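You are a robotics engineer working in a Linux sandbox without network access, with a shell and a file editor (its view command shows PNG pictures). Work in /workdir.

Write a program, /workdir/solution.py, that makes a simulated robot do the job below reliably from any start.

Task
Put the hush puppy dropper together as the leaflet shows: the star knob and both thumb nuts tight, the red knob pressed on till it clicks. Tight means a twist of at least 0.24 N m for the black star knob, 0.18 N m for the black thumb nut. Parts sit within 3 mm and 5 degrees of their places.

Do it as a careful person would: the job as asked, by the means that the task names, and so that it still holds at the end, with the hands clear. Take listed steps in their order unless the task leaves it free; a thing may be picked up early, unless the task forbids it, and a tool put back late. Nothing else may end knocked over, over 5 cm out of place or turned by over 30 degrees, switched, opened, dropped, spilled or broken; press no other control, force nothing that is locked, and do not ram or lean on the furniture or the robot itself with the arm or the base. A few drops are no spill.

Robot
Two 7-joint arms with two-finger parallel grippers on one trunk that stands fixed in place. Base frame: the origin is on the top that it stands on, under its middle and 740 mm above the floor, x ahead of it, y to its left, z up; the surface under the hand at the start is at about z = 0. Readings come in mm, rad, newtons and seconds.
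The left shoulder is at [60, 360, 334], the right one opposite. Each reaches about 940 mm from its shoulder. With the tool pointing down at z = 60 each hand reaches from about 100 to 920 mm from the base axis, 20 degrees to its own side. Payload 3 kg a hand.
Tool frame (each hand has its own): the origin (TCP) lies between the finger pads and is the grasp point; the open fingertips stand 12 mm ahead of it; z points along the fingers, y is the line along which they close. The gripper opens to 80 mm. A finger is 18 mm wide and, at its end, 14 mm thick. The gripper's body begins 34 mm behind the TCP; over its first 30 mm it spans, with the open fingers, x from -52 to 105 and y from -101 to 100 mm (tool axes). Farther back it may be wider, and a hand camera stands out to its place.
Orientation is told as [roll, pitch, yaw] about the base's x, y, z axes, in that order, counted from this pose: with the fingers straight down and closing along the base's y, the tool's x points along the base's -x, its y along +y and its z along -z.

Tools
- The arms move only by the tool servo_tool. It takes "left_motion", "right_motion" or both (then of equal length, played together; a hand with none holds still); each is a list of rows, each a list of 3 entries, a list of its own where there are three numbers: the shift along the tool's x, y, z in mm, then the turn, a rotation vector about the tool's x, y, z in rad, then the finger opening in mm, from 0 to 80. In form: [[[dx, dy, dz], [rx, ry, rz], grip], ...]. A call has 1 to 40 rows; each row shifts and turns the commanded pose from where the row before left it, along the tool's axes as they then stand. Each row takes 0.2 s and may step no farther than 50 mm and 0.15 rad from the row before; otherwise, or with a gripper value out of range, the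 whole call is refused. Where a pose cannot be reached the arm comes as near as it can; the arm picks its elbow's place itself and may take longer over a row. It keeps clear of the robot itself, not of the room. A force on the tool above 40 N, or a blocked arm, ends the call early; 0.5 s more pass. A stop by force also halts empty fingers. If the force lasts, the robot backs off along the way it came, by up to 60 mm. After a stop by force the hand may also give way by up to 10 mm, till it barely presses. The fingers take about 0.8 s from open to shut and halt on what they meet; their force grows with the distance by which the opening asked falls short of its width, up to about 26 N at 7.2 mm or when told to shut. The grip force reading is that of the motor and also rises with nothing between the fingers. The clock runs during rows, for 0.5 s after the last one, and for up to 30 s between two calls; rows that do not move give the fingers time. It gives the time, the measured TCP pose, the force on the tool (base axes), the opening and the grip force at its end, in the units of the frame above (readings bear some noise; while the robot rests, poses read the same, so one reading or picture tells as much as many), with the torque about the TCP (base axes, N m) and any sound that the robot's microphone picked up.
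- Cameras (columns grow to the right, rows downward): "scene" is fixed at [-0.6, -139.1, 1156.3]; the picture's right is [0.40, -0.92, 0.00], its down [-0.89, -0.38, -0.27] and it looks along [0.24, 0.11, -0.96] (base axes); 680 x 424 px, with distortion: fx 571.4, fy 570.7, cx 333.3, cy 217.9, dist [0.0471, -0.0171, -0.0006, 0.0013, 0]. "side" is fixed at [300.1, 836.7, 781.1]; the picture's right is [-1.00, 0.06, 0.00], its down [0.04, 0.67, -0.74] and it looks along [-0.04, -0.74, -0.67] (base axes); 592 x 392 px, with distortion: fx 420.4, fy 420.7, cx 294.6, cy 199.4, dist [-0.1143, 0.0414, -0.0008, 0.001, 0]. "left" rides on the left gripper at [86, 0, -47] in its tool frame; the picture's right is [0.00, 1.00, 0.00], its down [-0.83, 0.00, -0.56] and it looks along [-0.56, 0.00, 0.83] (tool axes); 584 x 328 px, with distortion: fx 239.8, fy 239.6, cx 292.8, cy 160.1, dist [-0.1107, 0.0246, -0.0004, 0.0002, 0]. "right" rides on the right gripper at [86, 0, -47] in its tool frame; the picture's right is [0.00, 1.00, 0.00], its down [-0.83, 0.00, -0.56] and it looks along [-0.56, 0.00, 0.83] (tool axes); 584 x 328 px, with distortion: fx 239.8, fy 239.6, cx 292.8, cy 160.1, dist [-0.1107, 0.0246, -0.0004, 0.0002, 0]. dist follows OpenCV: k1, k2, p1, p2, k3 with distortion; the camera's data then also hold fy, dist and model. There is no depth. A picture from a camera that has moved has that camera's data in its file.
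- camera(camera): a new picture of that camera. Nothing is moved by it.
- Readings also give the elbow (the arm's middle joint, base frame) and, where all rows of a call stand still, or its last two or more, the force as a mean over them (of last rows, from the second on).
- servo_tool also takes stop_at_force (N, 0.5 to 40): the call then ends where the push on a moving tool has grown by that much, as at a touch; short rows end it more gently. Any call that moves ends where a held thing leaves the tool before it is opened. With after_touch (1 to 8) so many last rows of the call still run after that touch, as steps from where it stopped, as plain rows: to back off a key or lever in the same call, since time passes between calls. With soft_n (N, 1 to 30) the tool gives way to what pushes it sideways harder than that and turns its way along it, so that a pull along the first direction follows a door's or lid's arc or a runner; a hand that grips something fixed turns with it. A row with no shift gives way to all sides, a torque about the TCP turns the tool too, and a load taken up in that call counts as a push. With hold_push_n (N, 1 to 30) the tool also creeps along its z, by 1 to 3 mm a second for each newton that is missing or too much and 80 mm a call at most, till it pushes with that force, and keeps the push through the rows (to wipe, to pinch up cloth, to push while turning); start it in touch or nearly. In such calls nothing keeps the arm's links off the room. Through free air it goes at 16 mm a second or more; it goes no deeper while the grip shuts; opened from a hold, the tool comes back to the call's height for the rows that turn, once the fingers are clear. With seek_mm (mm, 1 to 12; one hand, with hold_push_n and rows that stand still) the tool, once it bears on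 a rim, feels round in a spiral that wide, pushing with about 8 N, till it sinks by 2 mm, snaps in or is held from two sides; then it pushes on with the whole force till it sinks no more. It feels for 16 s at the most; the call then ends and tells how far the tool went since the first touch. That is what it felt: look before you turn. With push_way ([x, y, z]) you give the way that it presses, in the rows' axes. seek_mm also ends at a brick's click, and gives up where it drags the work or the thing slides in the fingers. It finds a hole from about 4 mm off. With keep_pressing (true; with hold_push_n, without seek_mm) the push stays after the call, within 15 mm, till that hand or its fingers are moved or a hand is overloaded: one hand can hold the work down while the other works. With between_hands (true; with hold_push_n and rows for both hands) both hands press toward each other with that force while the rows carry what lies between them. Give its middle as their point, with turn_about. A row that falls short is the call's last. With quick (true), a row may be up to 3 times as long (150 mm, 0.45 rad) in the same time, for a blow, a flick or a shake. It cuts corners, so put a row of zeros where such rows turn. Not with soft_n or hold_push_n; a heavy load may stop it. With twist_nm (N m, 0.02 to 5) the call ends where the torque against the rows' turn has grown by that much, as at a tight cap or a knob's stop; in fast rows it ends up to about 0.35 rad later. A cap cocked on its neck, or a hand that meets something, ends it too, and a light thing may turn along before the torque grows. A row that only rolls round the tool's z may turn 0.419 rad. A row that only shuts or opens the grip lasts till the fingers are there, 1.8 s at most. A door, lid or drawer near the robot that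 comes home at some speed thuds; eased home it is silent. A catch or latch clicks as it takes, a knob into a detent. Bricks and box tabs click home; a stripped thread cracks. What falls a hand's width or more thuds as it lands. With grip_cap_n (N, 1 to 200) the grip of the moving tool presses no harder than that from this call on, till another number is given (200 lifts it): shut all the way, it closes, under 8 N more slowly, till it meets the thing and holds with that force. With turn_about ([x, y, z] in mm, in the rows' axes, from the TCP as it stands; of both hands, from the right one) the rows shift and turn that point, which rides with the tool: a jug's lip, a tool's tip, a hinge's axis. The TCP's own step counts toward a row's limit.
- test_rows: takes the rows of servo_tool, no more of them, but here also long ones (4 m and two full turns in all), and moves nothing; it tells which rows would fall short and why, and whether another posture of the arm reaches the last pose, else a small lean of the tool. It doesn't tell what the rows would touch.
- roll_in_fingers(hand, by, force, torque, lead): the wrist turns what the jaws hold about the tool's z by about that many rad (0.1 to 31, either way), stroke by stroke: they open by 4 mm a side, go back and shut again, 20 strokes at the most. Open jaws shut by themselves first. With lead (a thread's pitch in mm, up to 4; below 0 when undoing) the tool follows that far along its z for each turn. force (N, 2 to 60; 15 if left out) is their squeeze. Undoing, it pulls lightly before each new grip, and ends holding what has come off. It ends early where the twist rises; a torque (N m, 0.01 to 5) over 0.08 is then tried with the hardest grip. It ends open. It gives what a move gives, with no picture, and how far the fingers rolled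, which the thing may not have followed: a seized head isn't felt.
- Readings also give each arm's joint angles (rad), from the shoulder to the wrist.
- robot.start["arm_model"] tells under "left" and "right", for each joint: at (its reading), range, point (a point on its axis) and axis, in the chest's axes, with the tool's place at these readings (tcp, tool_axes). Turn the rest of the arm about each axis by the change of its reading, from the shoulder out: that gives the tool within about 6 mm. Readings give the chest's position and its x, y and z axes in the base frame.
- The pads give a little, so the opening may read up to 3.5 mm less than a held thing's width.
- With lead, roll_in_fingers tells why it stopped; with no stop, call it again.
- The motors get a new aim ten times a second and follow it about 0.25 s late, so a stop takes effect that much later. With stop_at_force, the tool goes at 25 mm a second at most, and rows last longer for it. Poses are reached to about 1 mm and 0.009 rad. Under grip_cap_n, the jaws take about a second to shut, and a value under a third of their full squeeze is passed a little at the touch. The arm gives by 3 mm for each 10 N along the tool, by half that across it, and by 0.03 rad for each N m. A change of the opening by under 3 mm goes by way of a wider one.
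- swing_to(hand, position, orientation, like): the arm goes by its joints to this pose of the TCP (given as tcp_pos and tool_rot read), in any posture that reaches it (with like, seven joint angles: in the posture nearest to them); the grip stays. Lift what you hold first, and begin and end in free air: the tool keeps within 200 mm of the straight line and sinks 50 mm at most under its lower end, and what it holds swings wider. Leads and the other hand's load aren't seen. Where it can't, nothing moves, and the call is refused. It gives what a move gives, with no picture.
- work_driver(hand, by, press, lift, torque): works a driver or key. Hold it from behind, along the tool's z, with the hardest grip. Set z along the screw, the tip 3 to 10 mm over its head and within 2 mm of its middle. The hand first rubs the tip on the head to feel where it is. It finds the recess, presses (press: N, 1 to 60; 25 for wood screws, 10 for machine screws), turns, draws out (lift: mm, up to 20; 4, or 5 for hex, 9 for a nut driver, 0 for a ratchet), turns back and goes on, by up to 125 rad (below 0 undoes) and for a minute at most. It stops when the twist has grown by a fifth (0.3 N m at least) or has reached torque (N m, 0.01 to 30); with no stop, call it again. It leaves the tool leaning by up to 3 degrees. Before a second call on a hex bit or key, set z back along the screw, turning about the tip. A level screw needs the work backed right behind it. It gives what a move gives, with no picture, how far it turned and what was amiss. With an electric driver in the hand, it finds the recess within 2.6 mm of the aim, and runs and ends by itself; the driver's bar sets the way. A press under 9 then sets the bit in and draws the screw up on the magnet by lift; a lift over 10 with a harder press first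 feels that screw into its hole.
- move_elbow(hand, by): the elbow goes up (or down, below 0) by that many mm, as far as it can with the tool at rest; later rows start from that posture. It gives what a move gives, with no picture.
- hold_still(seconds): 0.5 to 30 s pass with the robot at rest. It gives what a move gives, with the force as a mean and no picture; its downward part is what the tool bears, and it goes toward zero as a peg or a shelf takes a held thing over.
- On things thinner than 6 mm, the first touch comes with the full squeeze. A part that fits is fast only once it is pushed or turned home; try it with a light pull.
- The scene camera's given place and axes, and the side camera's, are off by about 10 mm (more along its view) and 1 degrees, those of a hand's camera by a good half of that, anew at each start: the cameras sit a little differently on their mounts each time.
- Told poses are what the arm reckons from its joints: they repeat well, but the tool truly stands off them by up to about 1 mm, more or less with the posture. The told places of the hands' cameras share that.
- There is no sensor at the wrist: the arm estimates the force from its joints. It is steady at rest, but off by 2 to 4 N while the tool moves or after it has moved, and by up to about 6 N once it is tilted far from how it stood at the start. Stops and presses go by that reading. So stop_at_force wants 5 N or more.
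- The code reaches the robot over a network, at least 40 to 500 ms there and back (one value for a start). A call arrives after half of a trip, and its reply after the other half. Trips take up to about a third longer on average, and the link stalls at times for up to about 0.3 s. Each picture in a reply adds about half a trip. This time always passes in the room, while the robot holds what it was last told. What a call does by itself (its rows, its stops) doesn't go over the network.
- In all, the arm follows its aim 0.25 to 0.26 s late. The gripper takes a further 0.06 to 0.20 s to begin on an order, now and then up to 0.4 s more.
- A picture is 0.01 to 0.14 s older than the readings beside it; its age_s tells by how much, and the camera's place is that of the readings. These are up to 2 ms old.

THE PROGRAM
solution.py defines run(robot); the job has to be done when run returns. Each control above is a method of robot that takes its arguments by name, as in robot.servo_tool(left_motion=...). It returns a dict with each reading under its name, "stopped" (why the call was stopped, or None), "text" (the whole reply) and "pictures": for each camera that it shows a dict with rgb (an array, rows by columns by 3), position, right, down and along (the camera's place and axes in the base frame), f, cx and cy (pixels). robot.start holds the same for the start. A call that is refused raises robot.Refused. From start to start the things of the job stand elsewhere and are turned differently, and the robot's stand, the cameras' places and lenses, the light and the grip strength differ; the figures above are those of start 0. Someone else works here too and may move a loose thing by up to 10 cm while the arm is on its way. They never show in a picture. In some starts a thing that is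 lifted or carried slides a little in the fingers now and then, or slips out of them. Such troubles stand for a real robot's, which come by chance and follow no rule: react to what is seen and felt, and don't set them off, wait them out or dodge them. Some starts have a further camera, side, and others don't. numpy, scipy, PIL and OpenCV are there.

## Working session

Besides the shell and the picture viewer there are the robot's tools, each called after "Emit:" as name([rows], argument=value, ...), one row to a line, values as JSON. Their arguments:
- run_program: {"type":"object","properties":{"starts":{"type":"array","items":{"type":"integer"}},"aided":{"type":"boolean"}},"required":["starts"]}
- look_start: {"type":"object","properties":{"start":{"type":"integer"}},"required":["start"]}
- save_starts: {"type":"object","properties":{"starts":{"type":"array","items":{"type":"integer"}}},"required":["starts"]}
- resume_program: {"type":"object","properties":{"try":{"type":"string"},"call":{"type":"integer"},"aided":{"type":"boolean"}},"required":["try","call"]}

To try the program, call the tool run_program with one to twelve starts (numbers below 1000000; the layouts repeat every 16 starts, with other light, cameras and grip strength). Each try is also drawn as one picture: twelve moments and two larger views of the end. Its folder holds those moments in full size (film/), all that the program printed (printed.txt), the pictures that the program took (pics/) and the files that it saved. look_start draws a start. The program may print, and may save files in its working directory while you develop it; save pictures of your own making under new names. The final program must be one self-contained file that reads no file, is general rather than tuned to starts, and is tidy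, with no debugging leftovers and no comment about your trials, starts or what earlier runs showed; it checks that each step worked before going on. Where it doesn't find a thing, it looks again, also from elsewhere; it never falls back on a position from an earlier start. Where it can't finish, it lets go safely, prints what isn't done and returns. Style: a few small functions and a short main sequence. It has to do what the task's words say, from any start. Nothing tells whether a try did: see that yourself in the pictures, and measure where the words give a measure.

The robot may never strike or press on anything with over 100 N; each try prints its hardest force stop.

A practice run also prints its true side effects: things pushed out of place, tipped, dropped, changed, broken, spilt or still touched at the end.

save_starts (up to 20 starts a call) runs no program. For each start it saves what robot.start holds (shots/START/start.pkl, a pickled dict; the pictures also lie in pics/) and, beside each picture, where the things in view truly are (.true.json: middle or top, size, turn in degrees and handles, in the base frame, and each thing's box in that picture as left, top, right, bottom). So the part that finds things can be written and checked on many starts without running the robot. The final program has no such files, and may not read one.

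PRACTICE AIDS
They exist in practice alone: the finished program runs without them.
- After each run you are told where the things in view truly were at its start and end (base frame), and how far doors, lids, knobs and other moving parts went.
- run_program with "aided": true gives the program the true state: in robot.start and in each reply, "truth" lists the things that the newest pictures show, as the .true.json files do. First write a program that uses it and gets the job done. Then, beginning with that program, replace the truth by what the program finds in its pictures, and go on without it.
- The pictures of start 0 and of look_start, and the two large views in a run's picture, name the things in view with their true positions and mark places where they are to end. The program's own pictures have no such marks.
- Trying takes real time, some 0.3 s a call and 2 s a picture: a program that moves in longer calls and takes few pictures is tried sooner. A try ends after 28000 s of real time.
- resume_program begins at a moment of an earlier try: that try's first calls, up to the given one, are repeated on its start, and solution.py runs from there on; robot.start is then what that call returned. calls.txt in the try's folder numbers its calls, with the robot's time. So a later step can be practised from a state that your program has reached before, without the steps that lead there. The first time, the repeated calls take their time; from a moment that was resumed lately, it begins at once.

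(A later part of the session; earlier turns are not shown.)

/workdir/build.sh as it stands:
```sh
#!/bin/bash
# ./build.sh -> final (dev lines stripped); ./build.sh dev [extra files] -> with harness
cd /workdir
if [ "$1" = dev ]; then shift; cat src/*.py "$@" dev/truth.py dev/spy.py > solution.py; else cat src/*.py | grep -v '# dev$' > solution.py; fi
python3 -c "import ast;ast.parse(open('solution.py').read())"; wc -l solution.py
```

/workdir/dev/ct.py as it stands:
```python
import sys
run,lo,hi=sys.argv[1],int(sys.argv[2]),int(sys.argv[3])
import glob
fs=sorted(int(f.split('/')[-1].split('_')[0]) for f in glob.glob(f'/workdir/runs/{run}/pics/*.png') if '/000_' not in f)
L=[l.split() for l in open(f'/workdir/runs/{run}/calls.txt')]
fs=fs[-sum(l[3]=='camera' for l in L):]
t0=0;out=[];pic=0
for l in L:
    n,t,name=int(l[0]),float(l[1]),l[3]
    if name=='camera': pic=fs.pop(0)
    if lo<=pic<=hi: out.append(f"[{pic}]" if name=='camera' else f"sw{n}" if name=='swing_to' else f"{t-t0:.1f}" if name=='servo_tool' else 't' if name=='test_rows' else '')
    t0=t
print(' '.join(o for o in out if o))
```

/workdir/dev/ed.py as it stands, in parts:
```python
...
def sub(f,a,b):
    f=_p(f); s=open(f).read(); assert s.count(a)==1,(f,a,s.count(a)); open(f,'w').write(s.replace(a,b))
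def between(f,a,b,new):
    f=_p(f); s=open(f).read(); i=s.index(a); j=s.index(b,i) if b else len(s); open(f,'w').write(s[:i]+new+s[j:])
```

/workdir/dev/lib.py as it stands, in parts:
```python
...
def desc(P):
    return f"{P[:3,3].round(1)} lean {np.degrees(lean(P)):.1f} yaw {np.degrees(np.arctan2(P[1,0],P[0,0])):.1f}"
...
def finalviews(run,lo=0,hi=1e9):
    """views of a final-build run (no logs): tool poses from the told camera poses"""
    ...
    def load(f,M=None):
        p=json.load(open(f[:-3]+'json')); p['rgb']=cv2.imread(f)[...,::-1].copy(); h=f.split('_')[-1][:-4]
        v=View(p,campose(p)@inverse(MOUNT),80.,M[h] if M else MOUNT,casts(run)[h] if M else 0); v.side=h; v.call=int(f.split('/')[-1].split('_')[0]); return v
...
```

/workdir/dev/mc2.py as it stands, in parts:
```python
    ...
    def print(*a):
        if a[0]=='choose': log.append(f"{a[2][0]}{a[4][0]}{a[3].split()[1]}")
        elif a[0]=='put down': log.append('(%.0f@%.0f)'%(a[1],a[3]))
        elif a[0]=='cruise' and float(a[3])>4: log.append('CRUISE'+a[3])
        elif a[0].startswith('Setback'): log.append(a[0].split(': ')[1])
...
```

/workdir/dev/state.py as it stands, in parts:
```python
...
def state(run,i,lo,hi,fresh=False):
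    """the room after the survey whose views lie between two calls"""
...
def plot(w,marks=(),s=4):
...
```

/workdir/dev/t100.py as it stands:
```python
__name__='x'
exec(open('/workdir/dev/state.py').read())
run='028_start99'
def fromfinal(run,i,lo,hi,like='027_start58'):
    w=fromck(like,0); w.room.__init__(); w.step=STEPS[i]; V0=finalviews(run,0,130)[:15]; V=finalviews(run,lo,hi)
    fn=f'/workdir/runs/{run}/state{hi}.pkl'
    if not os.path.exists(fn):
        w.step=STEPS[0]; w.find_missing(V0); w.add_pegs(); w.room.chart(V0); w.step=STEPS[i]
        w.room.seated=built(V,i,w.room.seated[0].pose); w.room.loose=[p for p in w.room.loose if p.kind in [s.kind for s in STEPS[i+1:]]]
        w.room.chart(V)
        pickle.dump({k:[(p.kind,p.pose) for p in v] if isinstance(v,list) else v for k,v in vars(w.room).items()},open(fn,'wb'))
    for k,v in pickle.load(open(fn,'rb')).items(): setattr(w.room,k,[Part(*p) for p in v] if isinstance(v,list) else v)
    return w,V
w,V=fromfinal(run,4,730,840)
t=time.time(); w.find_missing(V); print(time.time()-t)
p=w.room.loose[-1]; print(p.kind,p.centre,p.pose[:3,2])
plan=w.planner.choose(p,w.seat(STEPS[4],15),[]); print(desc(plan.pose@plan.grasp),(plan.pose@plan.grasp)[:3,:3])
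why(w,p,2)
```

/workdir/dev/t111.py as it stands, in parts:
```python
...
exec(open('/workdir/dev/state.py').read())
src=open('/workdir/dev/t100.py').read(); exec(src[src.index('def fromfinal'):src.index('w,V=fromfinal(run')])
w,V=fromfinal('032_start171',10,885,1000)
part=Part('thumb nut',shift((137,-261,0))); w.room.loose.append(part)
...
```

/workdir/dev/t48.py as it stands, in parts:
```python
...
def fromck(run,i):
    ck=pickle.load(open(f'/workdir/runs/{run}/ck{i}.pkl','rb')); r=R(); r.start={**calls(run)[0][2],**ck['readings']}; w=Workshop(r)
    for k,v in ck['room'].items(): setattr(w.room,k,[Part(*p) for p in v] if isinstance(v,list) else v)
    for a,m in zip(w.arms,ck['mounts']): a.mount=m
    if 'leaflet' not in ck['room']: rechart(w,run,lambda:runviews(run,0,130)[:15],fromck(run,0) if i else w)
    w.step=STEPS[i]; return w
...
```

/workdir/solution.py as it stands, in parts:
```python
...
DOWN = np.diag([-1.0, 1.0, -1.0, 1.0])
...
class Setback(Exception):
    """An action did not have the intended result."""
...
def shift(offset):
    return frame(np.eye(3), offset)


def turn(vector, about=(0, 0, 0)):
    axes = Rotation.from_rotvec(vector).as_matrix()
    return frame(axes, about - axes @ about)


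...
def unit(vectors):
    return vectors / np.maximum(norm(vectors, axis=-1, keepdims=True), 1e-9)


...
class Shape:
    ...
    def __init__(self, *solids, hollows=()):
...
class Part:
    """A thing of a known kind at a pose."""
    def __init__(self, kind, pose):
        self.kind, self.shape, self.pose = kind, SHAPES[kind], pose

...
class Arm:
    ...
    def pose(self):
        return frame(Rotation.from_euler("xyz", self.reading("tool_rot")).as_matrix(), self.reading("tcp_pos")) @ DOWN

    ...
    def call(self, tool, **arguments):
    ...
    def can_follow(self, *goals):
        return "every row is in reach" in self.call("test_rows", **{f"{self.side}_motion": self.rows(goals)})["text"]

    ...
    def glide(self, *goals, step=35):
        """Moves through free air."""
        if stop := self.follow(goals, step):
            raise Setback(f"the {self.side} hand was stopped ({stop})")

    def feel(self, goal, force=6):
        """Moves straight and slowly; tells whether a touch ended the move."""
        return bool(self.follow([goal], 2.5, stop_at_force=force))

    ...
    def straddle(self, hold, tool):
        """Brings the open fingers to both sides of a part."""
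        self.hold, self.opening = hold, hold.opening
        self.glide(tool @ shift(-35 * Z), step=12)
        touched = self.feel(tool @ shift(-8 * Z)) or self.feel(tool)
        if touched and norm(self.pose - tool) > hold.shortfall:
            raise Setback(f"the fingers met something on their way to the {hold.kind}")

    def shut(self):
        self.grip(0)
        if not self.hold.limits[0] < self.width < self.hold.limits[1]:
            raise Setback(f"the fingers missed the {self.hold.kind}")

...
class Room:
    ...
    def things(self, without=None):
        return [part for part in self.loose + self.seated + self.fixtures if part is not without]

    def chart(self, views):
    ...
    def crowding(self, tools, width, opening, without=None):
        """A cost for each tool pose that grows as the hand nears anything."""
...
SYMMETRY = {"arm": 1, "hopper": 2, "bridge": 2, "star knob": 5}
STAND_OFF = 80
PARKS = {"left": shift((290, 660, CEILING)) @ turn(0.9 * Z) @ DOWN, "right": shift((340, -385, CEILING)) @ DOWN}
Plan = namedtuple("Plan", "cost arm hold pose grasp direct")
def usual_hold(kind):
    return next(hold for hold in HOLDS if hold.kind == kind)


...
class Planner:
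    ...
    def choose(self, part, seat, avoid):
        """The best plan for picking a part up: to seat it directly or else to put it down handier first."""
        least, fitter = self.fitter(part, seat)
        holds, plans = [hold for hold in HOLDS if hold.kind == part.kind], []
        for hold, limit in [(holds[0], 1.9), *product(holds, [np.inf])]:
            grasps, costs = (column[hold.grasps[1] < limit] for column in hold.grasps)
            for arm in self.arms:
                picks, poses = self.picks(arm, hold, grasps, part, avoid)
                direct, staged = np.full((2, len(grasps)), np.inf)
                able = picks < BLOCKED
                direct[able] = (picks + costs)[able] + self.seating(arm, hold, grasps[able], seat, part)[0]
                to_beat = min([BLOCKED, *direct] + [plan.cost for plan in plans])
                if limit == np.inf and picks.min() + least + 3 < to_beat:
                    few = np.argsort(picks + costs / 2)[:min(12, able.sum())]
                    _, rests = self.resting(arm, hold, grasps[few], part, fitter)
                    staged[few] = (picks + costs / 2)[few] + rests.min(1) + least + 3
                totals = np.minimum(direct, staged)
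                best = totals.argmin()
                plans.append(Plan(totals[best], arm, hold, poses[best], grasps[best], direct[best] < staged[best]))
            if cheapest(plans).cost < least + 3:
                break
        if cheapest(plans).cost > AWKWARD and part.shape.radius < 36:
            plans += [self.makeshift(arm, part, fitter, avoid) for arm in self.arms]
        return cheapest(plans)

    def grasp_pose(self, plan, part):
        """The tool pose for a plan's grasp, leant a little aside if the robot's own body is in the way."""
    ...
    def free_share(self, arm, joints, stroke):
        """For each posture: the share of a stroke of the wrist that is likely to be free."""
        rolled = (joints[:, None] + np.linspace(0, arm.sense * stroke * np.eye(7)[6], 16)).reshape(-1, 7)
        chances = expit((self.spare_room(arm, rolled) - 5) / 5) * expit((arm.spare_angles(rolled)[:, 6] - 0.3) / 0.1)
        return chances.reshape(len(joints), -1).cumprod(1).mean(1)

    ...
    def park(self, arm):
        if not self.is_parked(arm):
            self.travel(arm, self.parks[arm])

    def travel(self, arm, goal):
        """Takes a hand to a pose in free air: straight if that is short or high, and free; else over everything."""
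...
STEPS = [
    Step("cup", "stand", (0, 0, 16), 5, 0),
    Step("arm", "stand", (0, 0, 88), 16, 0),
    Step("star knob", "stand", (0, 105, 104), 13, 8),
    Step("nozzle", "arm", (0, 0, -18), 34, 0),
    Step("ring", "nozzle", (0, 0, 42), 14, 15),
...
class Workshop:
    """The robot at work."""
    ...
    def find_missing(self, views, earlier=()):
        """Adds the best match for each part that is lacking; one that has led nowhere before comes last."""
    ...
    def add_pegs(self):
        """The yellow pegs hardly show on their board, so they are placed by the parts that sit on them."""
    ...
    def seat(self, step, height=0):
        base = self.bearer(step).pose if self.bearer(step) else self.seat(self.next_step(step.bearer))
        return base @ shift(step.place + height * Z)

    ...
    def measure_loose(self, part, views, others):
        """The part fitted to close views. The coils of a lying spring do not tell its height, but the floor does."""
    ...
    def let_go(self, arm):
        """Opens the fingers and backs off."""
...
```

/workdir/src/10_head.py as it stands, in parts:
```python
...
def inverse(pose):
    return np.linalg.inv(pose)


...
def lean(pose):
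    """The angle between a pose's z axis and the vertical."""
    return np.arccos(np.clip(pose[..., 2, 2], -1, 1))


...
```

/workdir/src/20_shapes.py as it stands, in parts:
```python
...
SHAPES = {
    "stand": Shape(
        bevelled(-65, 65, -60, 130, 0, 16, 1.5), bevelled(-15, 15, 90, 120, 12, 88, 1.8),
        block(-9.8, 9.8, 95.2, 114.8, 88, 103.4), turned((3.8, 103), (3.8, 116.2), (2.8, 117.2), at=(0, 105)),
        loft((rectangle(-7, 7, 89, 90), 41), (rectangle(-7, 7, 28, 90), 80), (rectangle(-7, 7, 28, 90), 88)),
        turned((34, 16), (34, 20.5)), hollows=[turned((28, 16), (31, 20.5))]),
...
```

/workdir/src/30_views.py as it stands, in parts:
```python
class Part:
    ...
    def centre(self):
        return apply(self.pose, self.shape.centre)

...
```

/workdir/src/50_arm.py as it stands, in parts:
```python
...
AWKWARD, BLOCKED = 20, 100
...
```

```bash
cd /workdir && python3 dev/ct.py 031_start139 985 1030; python3 dev/ct.py 028_start107 960 1000; cat > dev/p_reach.py <<'E'

import pickle
def run(robot):
    w = Workshop(robot); L, R = w.arms
    hold = usual_hold("thumb nut")
    def tool(heading, tilt, depth=7, out=0, at=(137, -261, 9)):
        T = shift(at) @ turn(np.radians(heading) * Z) @ DOWN @ turn(np.radians(-tilt) * Y) @ shift(-depth * Z)
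        return shift(-out * unit(T[:3, 2] * (1, 1, 0))) @ T
    def truth():
        r = L.call("camera", camera="left")
        return [(t['centre'], t.get('tilt')) for t in r['truth'] if 'nut' in t['name'] and t['centre'][0] < 250]
    w.planner.park(R)
    T = tool(232, 22)
    w.travel(L, shift(200 * Z) @ T @ shift(-160 * Z)); L.glide(T @ shift(-160 * Z)); L.glide(T @ shift(-80 * Z))
    print(truth())
    least = {}
    for h in (217, 232, 240, 250):
        for t, d in ((22, 7), (22, 9), (22, 11), (24.2, 9), (24.2, 11)):
            lo, hi = 0, 24
            for _ in range(5):
                mid = (lo + hi) / 2
                if L.can_follow(tool(h, t, d, mid)): hi = mid
                else: lo = mid
            least[h, t, d] = hi
        print(h, [(k[1:], v) for k, v in least.items() if k[0] == h])
    for out in (13.5, 12, 10.5):
        c = truth()[0][0]; T = tool(232, 22, 7, out, (c[0], c[1], 9))
        if not L.can_follow(T): print('cannot', out); continue
        try:
            L.straddle(hold, T); L.shut(); print(out, 'shut', L.width, truth())
            L.glide(shift(-15 * unit(T[:3, 2] * (1, 1, 0))) @ L.pose, step=4); print('drawn', L.width, truth())
        except Setback as e: print(e, truth())
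        w.let_go(L); print('let go', truth())
E
cat src/*.py dev/p_reach.py | grep -v '# dev$' > solution.py; python3 -c "import ast;ast.parse(open('solution.py').read())"
```

```text
[988] t 1.2 [992] 1.2 [995] t t t t t t t 1.4 3.0 1.4 1.3 1.8 [1009] 2.0 t 3.1 sw952 3.0 t 1.0 [1018] t 1.2 [1022] 1.1 [1025] 2.1 1.0 2.2 1.2 2.0 t 1.5
[963] t 1.5 [967] 1.5 [970] t t t t t t t 1.7 3.3 1.8 1.5 2.1 [984] 2.4 t 3.3 sw925 3.3 1.0 t 2.1 [995] t 2.2 [999] 1.5
```

Emit:
run_program(starts=[171], aided=true)

```text
start 171: the program ran to its end; ended at 68 s after 138 calls; force stops 0; side effects: none; picture: runs/034_start171/film.png
truly, at the start (base frame, mm): dropper stand middle [374.0, 145.0, 59.0], turned -91.0 degrees; white drip cup middle [226.0, 32.0, 21.0], turned 167.0 degrees; hopper arm middle [259.0, 311.0, 30.0], turned -94.0 degrees; white nozzle middle [128.0, -179.0, 28.0], turned 107.0 degrees; red sealing ring middle [360.0, -80.0, 19.0], turned -90.0 degrees; batter hopper middle [453.0, 319.0, 60.0], turned 87.0 degrees; valve plunger middle [445.0, 0.0, 72.0], turned -90.0 degrees; valve spring middle [95.0, 27.0, 16.0], turned 0.0 degrees; teal bridge middle [310.0, -85.0, 21.0], turned -90.0 degrees; black star knob middle [421.0, -72.0, 22.0], turned 10.0 degrees; black thumb nut middle [346.0, -278.0, 7.0], turned -175.0 degrees; black thumb nut middle [137.0, -261.0, 7.0], turned 137.0 degrees; red lift knob middle [277.0, -205.0, 27.0], turned 96.0 degrees; dropper leaflet middle [608.0, -72.0, 133.0], turned -92.0 degrees; blue napkin middle [480.0, -443.0, 25.0], its own corners [[474.0, -481.0, 5.0], [546.0, -498.0, 11.0], [532.0, -482.0, 34.0], [450.0, -382.0, 5.0]], 23% lying open; yellow peg board middle [350.0,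 -85.0, 14.0], turned -90.0 degrees
truly, at the end (base frame, mm): dropper stand middle [374.0, 145.0, 59.0], turned -91.0 degrees; white drip cup middle [226.0, 32.0, 21.0], turned 167.0 degrees; hopper arm middle [259.0, 311.0, 30.0], turned -94.0 degrees; white nozzle middle [128.0, -178.0, 28.0], turned 107.0 degrees; red sealing ring middle [360.0, -80.0, 19.0], turned -90.0 degrees; batter hopper middle [453.0, 319.0, 60.0], turned 87.0 degrees; valve plunger middle [445.0, 0.0, 72.0], turned -90.0 degrees; valve spring middle [95.0, 27.0, 16.0], turned 0.0 degrees; teal bridge middle [310.0, -85.0, 21.0], turned -90.0 degrees; black star knob middle [421.0, -72.0, 22.0], turned 10.0 degrees; black thumb nut middle [346.0, -278.0, 7.0], turned -175.0 degrees; black thumb nut middle [137.0, -261.0, 7.0], turned 137.0 degrees; red lift knob middle [277.0, -205.0, 27.0], turned 96.0 degrees; yellow peg board middle [350.0, -85.0, 14.0], turned -90.0 degrees; red napkin middle [296.0, -440.0, 26.0], its own corners [[309.0, -447.0, 14.0], [371.0, -493.0, 14.0], [275.0, -428.0, 43.0], [189.0, -378.0, 1.0]], 30% lying open; white linen tray middle [400.0, -462.0, 13.0], turned 0.0 degrees
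[([137.0, -261.0, 7.0], 0)]
217 [((22, 7), 10.5), ((22, 9), 9.75), ((22, 11), 9.0), ((24.2, 9), 6.75), ((24.2, 11), 6.0)]
232 [((22, 7), 7.5), ((22, 9), 6.75), ((22, 11), 6.0), ((24.2, 9), 3.75), ((24.2, 11), 3.0)]
240 [((22, 7), 8.25), ((22, 9), 7.5), ((22, 11), 6.75), ((24.2, 9), 5.25), ((24.2, 11), 4.5)]
250 [((22, 7), 11.25), ((22, 9), 10.5), ((22, 11), 9.75), ((24.2, 9), 7.5), ((24.2, 11), 6.75)]
the fingers met something on their way to the thumb nut [([137.0, -261.0, 7.0], 0)]
let go [([137.0, -261.0, 7.0], 0)]
the fingers met something on their way to the thumb nut [([137.0, -261.0, 7.0], 0)]
let go [([137.0, -261.0, 7.0], 0)]
the fingers met something on their way to the thumb nut [([137.0, -261.0, 7.0], 0)]
let go [([137.0, -261.0, 7.0], 0)]
```

```bash
cd /workdir && cp dev/old/solution_031.py solution.py && export OMP_NUM_THREADS=1 OPENBLAS_NUM_THREADS=1 && cat > dev/t112.py <<'E'
__name__='x'
exec(open('/workdir/dev/state.py').read())
src=open('/workdir/dev/t100.py').read(); exec(src[src.index('def fromfinal'):src.index('w,V=fromfinal(run')])
run='032_start171'
w,V=fromfinal(run,10,885,1000)
fn=f'/workdir/runs/{run}/state0.pkl'
if not os.path.exists(fn):
    u=fromck('027_start58',0); u.room.__init__(); V0=finalviews(run,0,130)[:15]; u.find_missing(V0); u.add_pegs(); u.room.chart(V0)
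    pickle.dump({k:v for k,v in vars(u.room).items() if not isinstance(v,list)},open(fn,'wb'))
for k,v in pickle.load(open(fn,'rb')).items(): setattr(w.room,k,v)
part=Part('thumb nut',shift((138.1,-260.7,0.2))); w.room.loose.append(part)
step=STEPS[10]
if len(sys.argv)<2:
  V=finalviews(run,985,1410); avoid=[]
  cv2.imwrite('v/a.png',plot(w,[(part.centre,(255,0,0))],3)[...,::-1])
  for i in range(0,20,4):
    plan=w.planner.choose(part,w.seat(step,5),avoid); avoid.append(plan)
    seen=w.measure_loose(Part(part.kind,plan.pose),V[i:i+4],w.room.things(part)); part.pose=seen.pose
    tool=part.pose@plan.grasp
    tools = turn(np.outer((0, 1, -1, 2, -2, 3, -3), 0.013 * tool[:3, 1]), tool[:3, 3] - 200 * Z) @ tool
    print(V[i+3].call,'%.1f'%plan.cost,plan.direct,desc(seen.pose),tool[:3,3],tool[:3,2],w.room.crowding(tools,plan.hold.width,plan.hold.opening,part))
E
time python3 dev/t112.py | grep -v ^found
```

```text
choose thumb nut left total 7.5 direct fitter right 0.1 tilt 22 world 22 [ 0.  3. 15.]
999 7.5 True [ 137.  -260.8    1.4] lean 0.0 yaw -29.8 [ 138.28 -258.51   16.89] [-0.19 -0.33 -0.93] [0.03 0.03 0.05 0.05 0.1  0.09 0.27]
choose thumb nut left total 8.8 direct fitter right 0.1 tilt 22 world 22 [ 0.  4. 19.]
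1023 8.8 True [ 136.7 -260.7    1.2] lean 0.0 yaw -64.5 [ 140.46 -258.96   20.41] [-0.34 -0.16 -0.93] [  0.32   0.15   0.67   0.13   1.46   0.17 101.84]
choose thumb nut left total 12.2 direct fitter right 0.1 tilt 22 world 22 [ 0.  3. 15.]
1049 12.2 True [ 137.1 -260.9    1.3] lean 0.0 yaw -22.3 [ 138.13 -258.46   16.79] [-0.14 -0.35 -0.93] [0.04 0.05 0.05 0.08 0.1  0.19 0.21]
choose thumb nut left total 13.5 direct fitter right 0.1 tilt 22 world 22 [ 0.  4. 19.]
1077 13.5 True [ 137.1 -260.6    1.6] lean 0.0 yaw -66.7 [ 140.92 -258.98   20.78] [-0.34 -0.15 -0.93] [  0.28   0.13   0.61   0.12   1.32   0.16 101.54]
choose thumb nut left total 15.3 direct fitter right 0.1 tilt 22 world 22 [ 0.  4. 19.]
1099 15.3 True [ 136.6 -260.8    1.3] lean 0.0 yaw 4.4 [ 136.32 -256.72   20.51] [ 0.03 -0.37 -0.93] [0.36 0.48 0.25 0.76 0.17 1.29 0.06]
real	0m48.588s
user	0m48.498s
sys	0m0.431s
```

View /workdir/v/a.png

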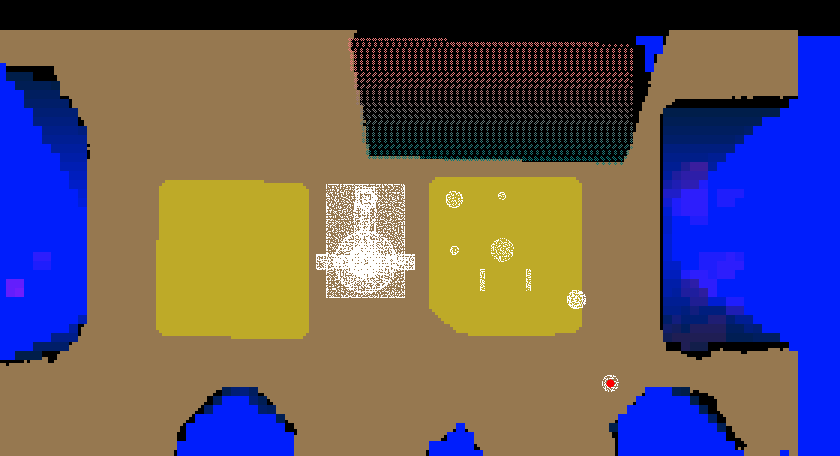

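```bash
cd /workdir && cat > dev/p_reach.py <<'E'

def run(robot):
    w = Workshop(robot); L, R = w.arms
    hold = usual_hold("thumb nut")
    def tool(heading, tilt, depth=7, out=0, at=(346, -278, 10)):
        T = shift(at) @ turn(np.radians(heading) * Z) @ DOWN @ turn(np.radians(-tilt) * Y) @ shift(-depth * Z)
        return shift(-out * unit(T[:3, 2] * (1, 1, 0))) @ T
    def truth():
        r = L.call("camera", camera="left")
        return [(t['centre'], t.get('tilt')) for t in r['truth'] if 'nut' in t['name'] and t['centre'][0] > 200]
    w.planner.park(R)
    T = tool(0, 22)
    w.travel(L, shift(200 * Z) @ T @ shift(-160 * Z)); L.glide(T @ shift(-160 * Z)); L.glide(T @ shift(-80 * Z))
    for out, depth, how in ((10.5, 5, 'draw'), (13, 5, 'draw'), (13, 7, 'draw'), (13, 11, 'draw'), (10.5, 5, 'lift'), (13, 5, 'lift'), (16, 5, 'draw')):
        c = truth()[0][0]; T = tool(0, 22, depth, out, (c[0], c[1], 10))
        if not L.can_follow(T): print('cannot', out); continue
        try:
            L.straddle(hold, T); L.shut(); a = (L.width, truth())
            L.glide(shift(-8 * X if how == 'draw' else 15 * Z) @ L.pose, step=4); b = (L.width, truth())
            if how == 'lift': L.feel(T)
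        except Setback as e: a, b = e, truth()
        w.let_go(L); print(out, depth, how, c, 'shut', a, 'moved', b, 'let go', truth())
E
cat src/*.py dev/p_reach.py | grep -v '# dev$' > solution.py; python3 -c "import ast;ast.parse(open('solution.py').read())"
```

```text
(no output)
```

Emit:
run_program(starts=[171], aided=true)

```text
start 171: the program ran to its end; ended at 27 s after 27 calls; force stops 0; side effects: none; picture: runs/035_start171/film.png
truly, at the start (base frame, mm): dropper stand middle [374.0, 145.0, 59.0], turned -91.0 degrees; white drip cup middle [226.0, 32.0, 21.0], turned 167.0 degrees; hopper arm middle [259.0, 311.0, 30.0], turned -94.0 degrees; white nozzle middle [128.0, -179.0, 28.0], turned 107.0 degrees; red sealing ring middle [360.0, -80.0, 19.0], turned -90.0 degrees; batter hopper middle [453.0, 319.0, 60.0], turned 87.0 degrees; valve plunger middle [445.0, 0.0, 72.0], turned -90.0 degrees; valve spring middle [95.0, 27.0, 16.0], turned 0.0 degrees; teal bridge middle [310.0, -85.0, 21.0], turned -90.0 degrees; black star knob middle [421.0, -72.0, 22.0], turned 10.0 degrees; black thumb nut middle [346.0, -278.0, 7.0], turned -175.0 degrees; black thumb nut middle [137.0, -261.0, 7.0], turned 137.0 degrees; red lift knob middle [277.0, -205.0, 27.0], turned 96.0 degrees; dropper leaflet middle [608.0, -72.0, 133.0], turned -92.0 degrees; blue napkin middle [480.0, -443.0, 25.0], its own corners [[474.0, -481.0, 5.0], [546.0, -498.0, 11.0], [532.0, -482.0, 34.0], [450.0, -382.0, 5.0]], 23% lying open; yellow peg board middle [350.0, -85.0, 14.0], turned -90.0 degrees
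truly, at the end (base frame, mm): dropper stand middle [374.0, 145.0, 59.0], turned -91.0 degrees; white drip cup middle [226.0, 32.0, 21.0], turned 167.0 degrees; hopper arm middle [259.0, 311.0, 30.0], turned -94.0 degrees; white nozzle middle [128.0, -179.0, 28.0], turned 107.0 degrees; red sealing ring middle [360.0, -80.0, 19.0], turned -90.0 degrees; batter hopper middle [453.0, 319.0, 60.0], turned 87.0 degrees; valve plunger middle [445.0, 0.0, 72.0], turned -90.0 degrees; valve spring middle [95.0, 27.0, 16.0], turned 0.0 degrees; teal bridge middle [310.0, -85.0, 21.0], turned -90.0 degrees; black star knob middle [421.0, -72.0, 22.0], turned 10.0 degrees; black thumb nut middle [346.0, -278.0, 7.0], turned -175.0 degrees; black thumb nut middle [137.0, -261.0, 7.0], turned 137.0 degrees; red lift knob middle [277.0, -205.0, 27.0], turned 96.0 degrees; red napkin middle [296.0, -440.0, 26.0], its own corners [[309.0, -447.0, 14.0], [371.0, -493.0, 14.0], [275.0, -428.0, 43.0], [189.0, -378.0, 1.0]], 30% lying open; blue napkin middle [480.0, -443.0, 25.0], its own corners [[474.0, -481.0, 5.0], [546.0, -498.0, 11.0], [532.0, -482.0, 34.0], [450.0, -382.0, 5.0]], 23% lying open; white linen tray middle [400.0, -462.0, 13.0], turned 0.0 degrees
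cannot 10.5
cannot 13
cannot 13
cannot 13
cannot 10.5
cannot 13
cannot 16
```

```bash
cd /workdir && cp dev/old/solution_031.py solution.py; cat dev/ed.py; grep -n "grasp_pose\|take_hold\|def lift\|self.lift" src/*.py; sed -n '/def grasp_pose/,/def free_share/p' src/60_plan.py; sed -n '/def take_hold/,/def let_go/p;/def lift/,/def tighten/p' src/70_work.py
```

```text
def _p(f): return '/workdir/'+f if '/' in f else f'/workdir/src/{f}.py'
def sub(f,a,b):
    f=_p(f); s=open(f).read(); assert s.count(a)==1,(f,a,s.count(a)); open(f,'w').write(s.replace(a,b))
def between(f,a,b,new):
    f=_p(f); s=open(f).read(); i=s.index(a); j=s.index(b,i) if b else len(s); open(f,'w').write(s[:i]+new+s[j:])
src/60_plan.py:291:    def grasp_pose(self, plan, part):
src/70_work.py:210:    def take_hold(self, part, plan):
src/70_work.py:211:        arm, tool = plan.arm, self.planner.grasp_pose(plan, part)
src/70_work.py:306:    def lift(self, part, plan):
src/70_work.py:307:        self.take_hold(part, plan)
src/70_work.py:319:                self.lift(*self.approach(self.next_step(part.kind), avoid))
src/70_work.py:334:            self.take_hold(part, plan)
src/70_work.py:340:        self.lift(part, plan)
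    def grasp_pose(self, plan, part):
        """The tool pose for a plan's grasp, leant a little aside if the robot's own body is in the way."""
        tool = part.pose @ plan.grasp
        tools = turn(np.outer((0, 1, -1, 2, -2, 3, -3), 0.013 * tool[:3, 1]), tool[:3, 3] - 200 * Z) @ tool
        free = self.room.crowding(tools, plan.hold.width, plan.hold.opening, part) < BLOCKED
        for option in (tool, *tools[1:][free[1:]]):
            if plan.arm.can_follow(option):
                return option
        raise Setback(f"the {part.kind} is out of reach")

    def free_share(self, arm, joints, stroke):
    def take_hold(self, part, plan):
        arm, tool = plan.arm, self.planner.grasp_pose(plan, part)
        arm.straddle(plan.hold, tool)
        arm.shut()
        print("gripped", arm.width, arm.reading("grasp_force"), arm.reading("ft_force"))  # dev
        arm.load = part.moved(shift(-(inverse(arm.pose) @ tool)[1, 3] * Y) @ inverse(arm.pose))
        self.room.loose.remove(part)
        self.taken_at, arm.readings["sounds"] = part.pose, ""

    def let_go(self, arm):
    def lift(self, part, plan):
        self.take_hold(part, plan)
        plan.arm.glide(shift(50 * Z) @ plan.arm.pose, step=10)
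        plan.arm.measure_load(plan.arm.look())

    def make_room(self, step, avoid):
        """Moves a part away that this step's part would shut in; tells whether there was none."""
        coming = Part(step.kind, self.seat(step))
        for part in self.room.loose:
            near = part.kind != step.kind and norm((part.centre - coming.centre)[:2]) < 220
            if near and self.planner.access(part, coming) > self.planner.access(part) + 2.5:
                print("make room", part.kind, part.centre)  # dev
                self.room.loose.sort(key=lambda other: other is not part)
                self.lift(*self.approach(self.next_step(part.kind), avoid))
                return False
        return True

    def place(self, step, avoid):
        """Takes the step's part one move nearer to its place; tells whether it is there."""
        part, plan = self.approach(step, avoid)
        if not plan:
            self.room.loose.remove(part)
            self.room.seated.append(part)
            return True
        arm = plan.arm
        if part.kind == "ring" and any(norm(part.centre - pegs.pose[:3, 3]) < 15 for pegs in self.room.fixtures):
            # The peg inside the ring leaves the fingers only its very edge, so it is first moved to a level spot.
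            way, landing = self.planner.short_hop(plan, part)
            self.take_hold(part, plan)
            avoid.pop()
            arm.glide(*way, step=10)
            arm.feel(landing, 5)
            self.let_go(arm)
            return False
        self.lift(part, plan)
        avoid.pop()
        if not plan.direct:
            return False
        self.insert(arm, step)
        self.let_go(arm)
        if not self.inspect(arm, step, self.room.loose[0], step.release):
            raise Setback(f"the {step.kind} does not sit right")
        self.room.seated.append(self.room.loose.pop(0))
        return True

    def tighten(self, step, avoid):
```

```bash
cd /workdir && sed -i 's/L, R = w.arms/R, L = w.arms/; s/at=(346, -278, 10)/at=(207, 187, 10)/; s/camera="left"/camera="right"/; s/t\[.centre.\]\[0\] > 200/t["centre"][1] < 240/; s/tool(0, 22/tool(73, 22/g; s/shift(-8 \* X if/shift(-8 * unit(T[:3, 2] * (1, 1, 0)) if/' dev/p_reach.py && cat src/*.py dev/p_reach.py | grep -v '# dev$' > solution.py; python3 -c "import ast;ast.parse(open('solution.py').read())"
```

```text
(no output)
```

Emit:
run_program(starts=[150], aided=true)

```text
start 150: the program ran to its end; ended at 123 s after 89 calls; force stops 1, the hardest at 40 N; side effects: none; picture: runs/036_start150/film.png
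truly, at the start (base frame, mm): dropper stand middle [384.0, 200.0, 59.0], turned -98.0 degrees; white drip cup middle [446.0, -213.0, 13.0], turned -92.0 degrees; hopper arm middle [421.0, 345.0, 30.0], turned 89.0 degrees; white nozzle middle [106.0, -34.0, 28.0], turned -103.0 degrees; red sealing ring middle [360.0, -30.0, 19.0], turned -90.0 degrees; batter hopper middle [421.0, 506.0, 60.0], turned -43.0 degrees; valve plunger middle [445.0, 50.0, 72.0], turned -90.0 degrees; valve spring middle [114.0, 85.0, 16.0], turned -24.0 degrees; teal bridge middle [310.0, -35.0, 21.0], turned -90.0 degrees; black star knob middle [437.0, -101.0, 22.0], turned -141.0 degrees; black thumb nut middle [188.0, 285.0, 7.0], turned 119.0 degrees; black thumb nut middle [207.0, 187.0, 7.0], turned -58.0 degrees; red lift knob middle [324.0, -223.0, 19.0], turned -111.0 degrees; dropper leaflet middle [613.0, -43.0, 133.0], turned -92.0 degrees; blue napkin middle [480.0, -393.0, 25.0], its own corners [[474.0, -431.0, 5.0], [546.0, -448.0, 11.0], [532.0, -432.0, 34.0], [450.0, -332.0, 5.0]], 23% lying open; white linen tray middle [400.0, -412.0, 13.0], turned 0.0 degrees
truly, at the end (base frame, mm): dropper stand middle [384.0, 200.0, 59.0], turned -98.0 degrees; white drip cup middle [446.0, -213.0, 13.0], turned -92.0 degrees; hopper arm middle [421.0, 345.0, 30.0], turned 89.0 degrees; white nozzle middle [106.0, -34.0, 28.0], turned -103.0 degrees; red sealing ring middle [360.0, -30.0, 19.0], turned -90.0 degrees; batter hopper middle [421.0, 506.0, 60.0], turned -43.0 degrees; valve plunger middle [445.0, 50.0, 72.0], turned -90.0 degrees; valve spring middle [114.0, 85.0, 16.0], turned -24.0 degrees; teal bridge middle [310.0, -35.0, 21.0], turned -90.0 degrees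; black star knob middle [437.0, -101.0, 22.0], turned -141.0 degrees; black thumb nut middle [188.0, 285.0, 7.0], turned 119.0 degrees; black thumb nut middle [223.0, 229.0, 7.0], turned -43.0 degrees; red lift knob middle [324.0, -223.0, 19.0], turned -111.0 degrees; yellow peg board middle [350.0, -35.0, 14.0], turned -90.0 degrees; yellow parts board middle [350.0, 435.0, 4.0], turned -90.0 degrees; yellow t-shirt middle [311.0, 808.0, 41.0], its own corners (two of the hem, then the upper outer ends) [[231.0, 820.0, 6.0], [315.0, 835.0, 5.0], [332.0, 707.0, 5.0], [257.0, 884.0, 6.0]], the middle of its top edge [394.0, 739.0, 6.0], 16% lying open
10.5 5 draw [207.0, 187.0, 7.0] shut (25.6, [([208.0, 187.0, 7.0], 1)]) moved (25.6, [([205.0, 180.0, 7.0], 1)]) let go [([206.0, 180.0, 7.0], 0)]
13 5 draw [206.0, 180.0, 7.0] shut the fingers missed the thumb nut moved [([210.0, 194.0, 7.0], 0)] let go [([210.0, 194.0, 7.0], 0)]
13 7 draw [210.0, 194.0, 7.0] shut (24.6, [([211.0, 194.0, 7.0], 1)]) moved (24.6, [([208.0, 187.0, 7.0], 1)]) let go [([208.0, 187.0, 7.0], 0)]
13 11 draw [208.0, 187.0, 7.0] shut the fingers missed the thumb nut moved [([212.0, 196.0, 7.0], 0)] let go [([212.0, 196.0, 7.0], 0)]
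10.5 5 lift [212.0, 196.0, 7.0] shut (26.0, [([212.0, 196.0, 7.0], 0)]) moved (26.0, [([212.0, 197.0, 21.0], 0)]) let go [([212.0, 196.0, 7.0], 0)]
13 5 lift [212.0, 196.0, 7.0] shut the fingers missed the thumb nut moved [([217.0, 216.0, 7.0], 0)] let go [([217.0, 216.0, 7.0], 0)]
16 5 draw [217.0, 216.0, 7.0] shut the fingers missed the thumb nut moved [([223.0, 229.0, 7.0], 0)] let go [([223.0, 229.0, 7.0], 0)]
```

```bash
cd /workdir && cp dev/old/solution_031.py solution.py && cat > dev/e120.py <<'E'
exec(open('/workdir/dev/ed.py').read())
between('60_plan','    def grasp_pose(','    def free_share(','''    def grasp_pose(self, plan, part):
        """The tool pose for a plan's grasp, shifted and leant a little aside if the robot's own body is in the way."""
        tool = part.pose @ plan.grasp
        if plan.arm.can_follow(tool):
            return tool
        # Any farther aside, the edges of the pads would squeeze a round part away.
        asides = np.array(list(product(np.linspace(0.25, 1, 4) * (7.5 + plan.hold.width / 12), (0, 0.02, 0.04))))
        asides = np.vstack([asides, -asides])
        tools = shift(asides[:, :1] * np.cross(tool[:3, 1], Z)) @ tool @ turn(asides[:, 1:] * Y)
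        costs = self.room.crowding(tools, plan.hold.width, plan.hold.opening, part) + abs(asides) @ (0.2, 10)
        for index in np.argsort(costs)[:(costs < BLOCKED).sum()]:
            if plan.arm.can_follow(tools[index]):
                return tools[index]
        raise Setback(f"the {part.kind} is out of reach")

''')
sub('70_work','''        if not plan.direct:
            return False
''','''        by_its_edge = part.shape.radius < SMALL and abs(arm.load.pose @ plan.grasp)[0, 3] > 6
        if by_its_edge or not plan.direct:
            return False
''')
sub('60_plan','part.shape.radius < 36:','part.shape.radius < SMALL:')
sub('60_plan','STAND_OFF = 80\n','STAND_OFF, SMALL = 80, 36\n')
E
python3 dev/e120.py; tail -c 60 src/40_find.py | od -c | tail -3; head -3 src/50_arm.py; grep -ln "RESUME" dev/*.py; ls -t dev/*.py | head -20; cat dev/t101.py 2>/dev/null | head -30; grep -n "RESUME\s*=" runs/030_start99/solution.py; sed -n 905,922p runs/032_start171/calls.txt
```

```text
0000040  \n                   r   e   t   u   r   n       r   a   n   k
0000060   e   d   (   m   a   t   c   h   e   s   )  \n
0000074

# ---------------------------------------------------------------- the arms

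dev/spy.py
dev/x_99.py
dev/x_sq.py
dev/e120.py
dev/p_reach.py
dev/t112.py
dev/t111.py
dev/t110.py
dev/t102.py
dev/ct.py
dev/t101.py
dev/x_99.py
dev/t100.py
dev/t99.py
dev/t98.py
dev/t97.py
dev/t96.py
dev/lib.py
dev/t95.py
dev/t94.py
dev/t93.py
dev/t92.py
dev/t91.py
exec(open('/workdir/dev/lib.py').read())
V=finalviews('028_start101',0,360); D={v.call:v for v in V}
S=built(V[:15],0); S=built([D[170],D[173],D[183],D[186]],0,S[0].pose); print(desc(S[0].pose))
ims=[]
for c in (150,159,173,186,199,212,227): print(c,desc(D[c].tool),D[c].tool[:3,2])
cup=find('cup',[D[c] for c in (138,142,146,150)],[])[0][1]; print(desc(cup.pose))
tool=D[150].tool@shift(80*Z); load=cup.moved(inverse(tool)); print(load.pose)
for c in (159,173,212,227):
    v=D[c]; w=View(v.picture,v.tool,55.6,inverse(v.tool)@v.pose); p=load.moved(v.tool); q=p.moved(fit([p],[w],(3,.5,5,.01,.2,.01),(),(12,8,5,3,2)))
    print(c,support([p],[w]),support([q],[w]),q.centre-p.centre,np.degrees(lean(q.pose))); ims+=[overlay(w,[p],size=400)]
t=shift(S[0].pose[:3,3]+16*Z-load.moved(D[173].tool).pose[:3,3])@D[173].tool; print(desc(t))
g=hand_gaps(hand_boxes(55.6,68),t,S[0].skin); print(g.min(),apply(inverse(t),S[0].skin[g.argmin()]),apply(inverse(S[0].pose),S[0].skin[g.argmin()]))
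for c in (324,342,353,360): ims.append(cv2.resize(D[c].rgb,(400,225)))
mont(ims,4,'a')
1949:RESUME = '/workdir/runs/028_start99/ck4.pkl'
905 1316.6 s servo_tool
906 1316.8 s test_rows
907 1317.9 s servo_tool
908 1319.1 s hold_still
909 1319.3 s camera
910 1319.5 s test_rows
911 1320.8 s servo_tool
912 1322.0 s hold_still
913 1322.2 s camera
914 1323.3 s servo_tool
915 1324.5 s hold_still
916 1324.7 s camera
917 1333.6 s servo_tool
918 1334.1 s test_rows
919 1337.2 s servo_tool
920 1341.0 s swing_to
921 1344.0 s servo_tool
922 1345.3 s servo_tool
```

```bash
cd /workdir && sed -i '1i\\' src/50_arm.py && head -4 src/50_arm.py && export OMP_NUM_THREADS=1 OPENBLAS_NUM_THREADS=1 && cat dev/x_99.py && sed -n '/^def finalviews/,$p' dev/lib.py | head -24 && python3 - <<'E'
import pickle
c=pickle.load(open('/workdir/runs/028_start99/ck4.pkl','rb')); print(c.keys(), c['readings'].keys(), c['step'])
E
cat > dev/t113.py <<'E'
import sys; sys.argv.append('x')
exec(open('/workdir/dev/t112.py').read())
print({k:round(s.radius) for k,s in SHAPES.items()})
V0=finalviews(run,0,130)[:15]; first={h:next(v for v in V0 if v.side==h) for h in ('left','right')}
c=pickle.load(open('/workdir/runs/028_start99/ck4.pkl','rb'))
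hop=next(p for p in w.room.seated if p.kind=='hopper')
if w.seat(STEPS[9])[1,3]<150: hop.pose=hop.pose@turn(np.pi*Z)
w.room.seated[-1].pose=w.seat(STEPS[9]); print([(p.kind,p.centre.round()) for p in w.room.things()], w.seat(STEPS[10])[:3,3])
c.update(step=10,mounts=[inverse(first[h].tool)@first[h].pose for h in first],casts=[first[h].cast for h in first],
  room={k:[(p.kind,p.pose) for p in v] if isinstance(v,list) else v for k,v in vars(w.room).items()})
pickle.dump(c,open(f'/workdir/runs/{run}/ck10.pkl','wb'))
plan=w.planner.choose(part,w.seat(step,5),[]); part.pose=plan.pose
def no(t): print(t[:3,3],round(np.degrees(np.pi-lean(t)),1),end=' | '); return False
plan.arm.can_follow=no
try: w.planner.grasp_pose(plan,part)
except Setback as e: print(e)
E
python3 dev/t113.py; printf "LIMIT = 3000\nRESUME = '/workdir/runs/032_start171/ck10.pkl'\n" > dev/x_171.py; ./build.sh dev dev/x_171.py
```

```text
# ---------------------------------------------------------------- the arms

RESUME = '/workdir/runs/028_start99/ck4.pkl'
LIMIT = 1500
SKIP = range(5, 12)
def finalviews(run,lo=0,hi=1e9):
    """views of a final-build run (no logs): tool poses from the told camera poses"""
    fs=[f for f in sorted(glob.glob(f'/workdir/runs/{run}/pics/*.png'),key=lambda f:int(f.split('/')[-1].split('_')[0])) if '/000_' not in f]
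    def load(f,M=None):
        p=json.load(open(f[:-3]+'json')); p['rgb']=cv2.imread(f)[...,::-1].copy(); h=f.split('_')[-1][:-4]
        v=View(p,campose(p)@inverse(MOUNT),80.,M[h] if M else MOUNT,casts(run)[h] if M else 0); v.side=h; v.call=int(f.split('/')[-1].split('_')[0]); return v
    fn=f'/workdir/runs/{run}/mountf.pkl'
    if not os.path.exists(fn):
        V=[load(f) for f in fs[:15]]; pickle.dump({h:calibrate([v for v in V if v.side==h]) for h in ('left','right')},open(fn,'wb'))
    M=pickle.load(open(fn,'rb'))
    return [load(f,M) for f in fs if lo<=int(f.split('/')[-1].split('_')[0])<=hi]
def built(V,n,near=None):
    """the assembly up to step n, fitted to views"""
    S=[find('stand',V,[])[0][1]] if near is None else [Part('stand',near)]
    for s in STEPS[:n]: S.append(Part(s.kind,next(p for p in S if p.kind==s.bearer).pose@shift(s.place)))
    move(S,fit(S,V,(5,5,1e-3,1e-4,1e-4,.05),(),(8,5,4,3,2)))
    return S
def spot(at,r):
    class B: skin=np.array(at)+r*np.vstack([np.eye(3),-np.eye(3)])
    return [B]
dict_keys(['step', 'mounts', 'readings', 'room']) dict_keys(['stopped', 'text', 'time_s', 'left_tcp_pos', 'left_tool_rot', 'left_ft_force', 'left_wrist_torque', 'left_gripper_width', 'left_grasp_force', 'left_joint angles', 'left_elbow', 'right_tcp_pos', 'right_tool_rot', 'right_ft_force', 'right_wrist_torque', 'right_gripper_width', 'right_grasp_force', 'right_joint angles', 'right_elbow', 'chest position', 'chest axes', 'arm_model']) 4
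{'stand': 125, 'cup': 33, 'arm': 86, 'star knob': 22, 'nozzle': 32, 'ring': 24, 'hopper': 91, 'plunger': 82, 'spring': 19, 'bridge': 83, 'thumb nut': 15, 'red knob': 23, 'pegs': 131, 'pads': 51, 'finger': 34}
[('red knob', array([ 277., -204.,   29.])), ('thumb nut', array([ 138., -261.,    8.])), ('stand', array([386., 148.,  19.])), ('cup', array([340., 148.,  26.])), ('arm', array([380., 148.,  97.])), ('star knob', array([445., 147., 121.])), ('nozzle', array([340., 148., 100.])), ('ring', array([340., 148., 115.])), ('hopper', array([340., 148., 166.])), ('plunger', array([340., 148., 152.])), ('spring', array([340., 148., 182.])), ('bridge', array([340., 148., 202.])), ('thumb nut', array([340., 217., 216.])), ('pegs', array([390., -41.,  15.]))] [339.82  78.57 207.46]
choose thumb nut left total 7.4 direct fitter right 0.1 tilt 22 world 22 [ 0.  3. 15.]
[ 139.41 -258.43   15.69] 22.0 | [ 140.64 -256.31   15.69] 22.0 | [ 138.19 -260.55   15.69] 22.0 | [ 138.19 -260.55   15.69] 20.9 | [ 140.64 -256.31   15.69] 23.1 | [ 138.19 -260.55   15.69] 19.7 | [ 141.86 -254.19   15.69] 22.0 | [ 136.96 -262.67   15.69] 22.0 | [ 140.64 -256.31   15.69] 24.3 | [ 136.96 -262.67   15.69] 20.9 | [ 141.86 -254.19   15.69] 23.1 | [ 136.96 -262.67   15.69] 19.7 | [ 143.09 -252.06   15.69] 22.0 | [ 135.74 -264.79   15.69] 22.0 | [ 141.86 -254.19   15.69] 24.3 | [ 135.74 -264.79   15.69] 20.9 | [ 143.09 -252.06   15.69] 23.1 | [ 135.74 -264.79   15.69] 19.7 | [ 134.51 -266.92   15.69] 22.0 | [ 134.51 -266.92   15.69] 20.9 | [ 144.31 -249.94   15.69] 22.0 | [ 143.09 -252.06   15.69] 24.3 | [ 134.51 -266.92   15.69] 19.7 | [ 144.31 -249.94   15.69] 23.1 | the thumb nut is out of reach
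2061 solution.py
```

Emit:
resume_program(try="032_start171", call=915, aided=true)

```text
start 171: the program ran to its end; ended at 1813 s after 342 calls; force stops 0; side effects: none; picture: runs/037_start171/film.png
truly, at the start (base frame, mm): dropper stand middle [374.0, 145.0, 59.0], turned -91.0 degrees; white drip cup middle [226.0, 32.0, 21.0], turned 167.0 degrees; hopper arm middle [259.0, 311.0, 30.0], turned -94.0 degrees; white nozzle middle [128.0, -179.0, 28.0], turned 107.0 degrees; red sealing ring middle [360.0, -80.0, 19.0], turned -90.0 degrees; batter hopper middle [453.0, 319.0, 60.0], turned 87.0 degrees; valve plunger middle [445.0, 0.0, 72.0], turned -90.0 degrees; valve spring middle [95.0, 27.0, 16.0], turned 0.0 degrees; teal bridge middle [310.0, -85.0, 21.0], turned -90.0 degrees; black star knob middle [421.0, -72.0, 22.0], turned 10.0 degrees; black thumb nut middle [346.0, -278.0, 7.0], turned -175.0 degrees; black thumb nut middle [137.0, -261.0, 7.0], turned 137.0 degrees; red lift knob middle [277.0, -205.0, 27.0], turned 96.0 degrees; dropper leaflet middle [608.0, -72.0, 133.0], turned -92.0 degrees; blue napkin middle [480.0, -443.0, 25.0], its own corners [[474.0, -481.0, 5.0], [546.0, -498.0, 11.0], [532.0, -482.0, 34.0], [450.0, -382.0, 5.0]], 23% lying open; yellow peg board middle [350.0, -85.0, 14.0], turned -90.0 degrees
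truly, at the end (base frame, mm): dropper stand middle [375.0, 146.0, 59.0], turned -91.0 degrees; white drip cup middle [339.0, 146.0, 29.0], turned -45.0 degrees; hopper arm middle [389.0, 146.0, 110.0], turned -92.0 degrees; white nozzle middle [340.0, 147.0, 98.0], turned 14.0 degrees; red sealing ring middle [340.0, 148.0, 115.0], turned -88.0 degrees; batter hopper middle [340.0, 147.0, 168.0], turned 89.0 degrees; valve plunger middle [340.0, 147.0, 168.0], turned -74.0 degrees; valve spring middle [340.0, 146.0, 180.0], turned -11.0 degrees; teal bridge middle [340.0, 147.0, 202.0], turned -91.0 degrees; black star knob middle [445.0, 144.0, 118.0], turned 144.0 degrees; black thumb nut middle [341.0, 216.0, 214.0], turned 50.0 degrees; black thumb nut middle [339.0, 78.0, 214.0], turned 102.0 degrees; red lift knob middle [340.0, 147.0, 239.0], turned 43.0 degrees; red napkin middle [296.0, -440.0, 26.0], its own corners [[309.0, -447.0, 14.0], [371.0, -493.0, 14.0], [275.0, -428.0, 43.0], [189.0, -378.0, 1.0]], 30% lying open; blue napkin middle [480.0, -443.0, 25.0], its own corners [[474.0, -481.0, 5.0], [546.0, -498.0, 11.0], [532.0, -482.0, 34.0], [450.0, -382.0, 5.0]], 23% lying open; blue laundry basket middle [400.0, 750.0, 35.0], turned -90.0 degrees
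```

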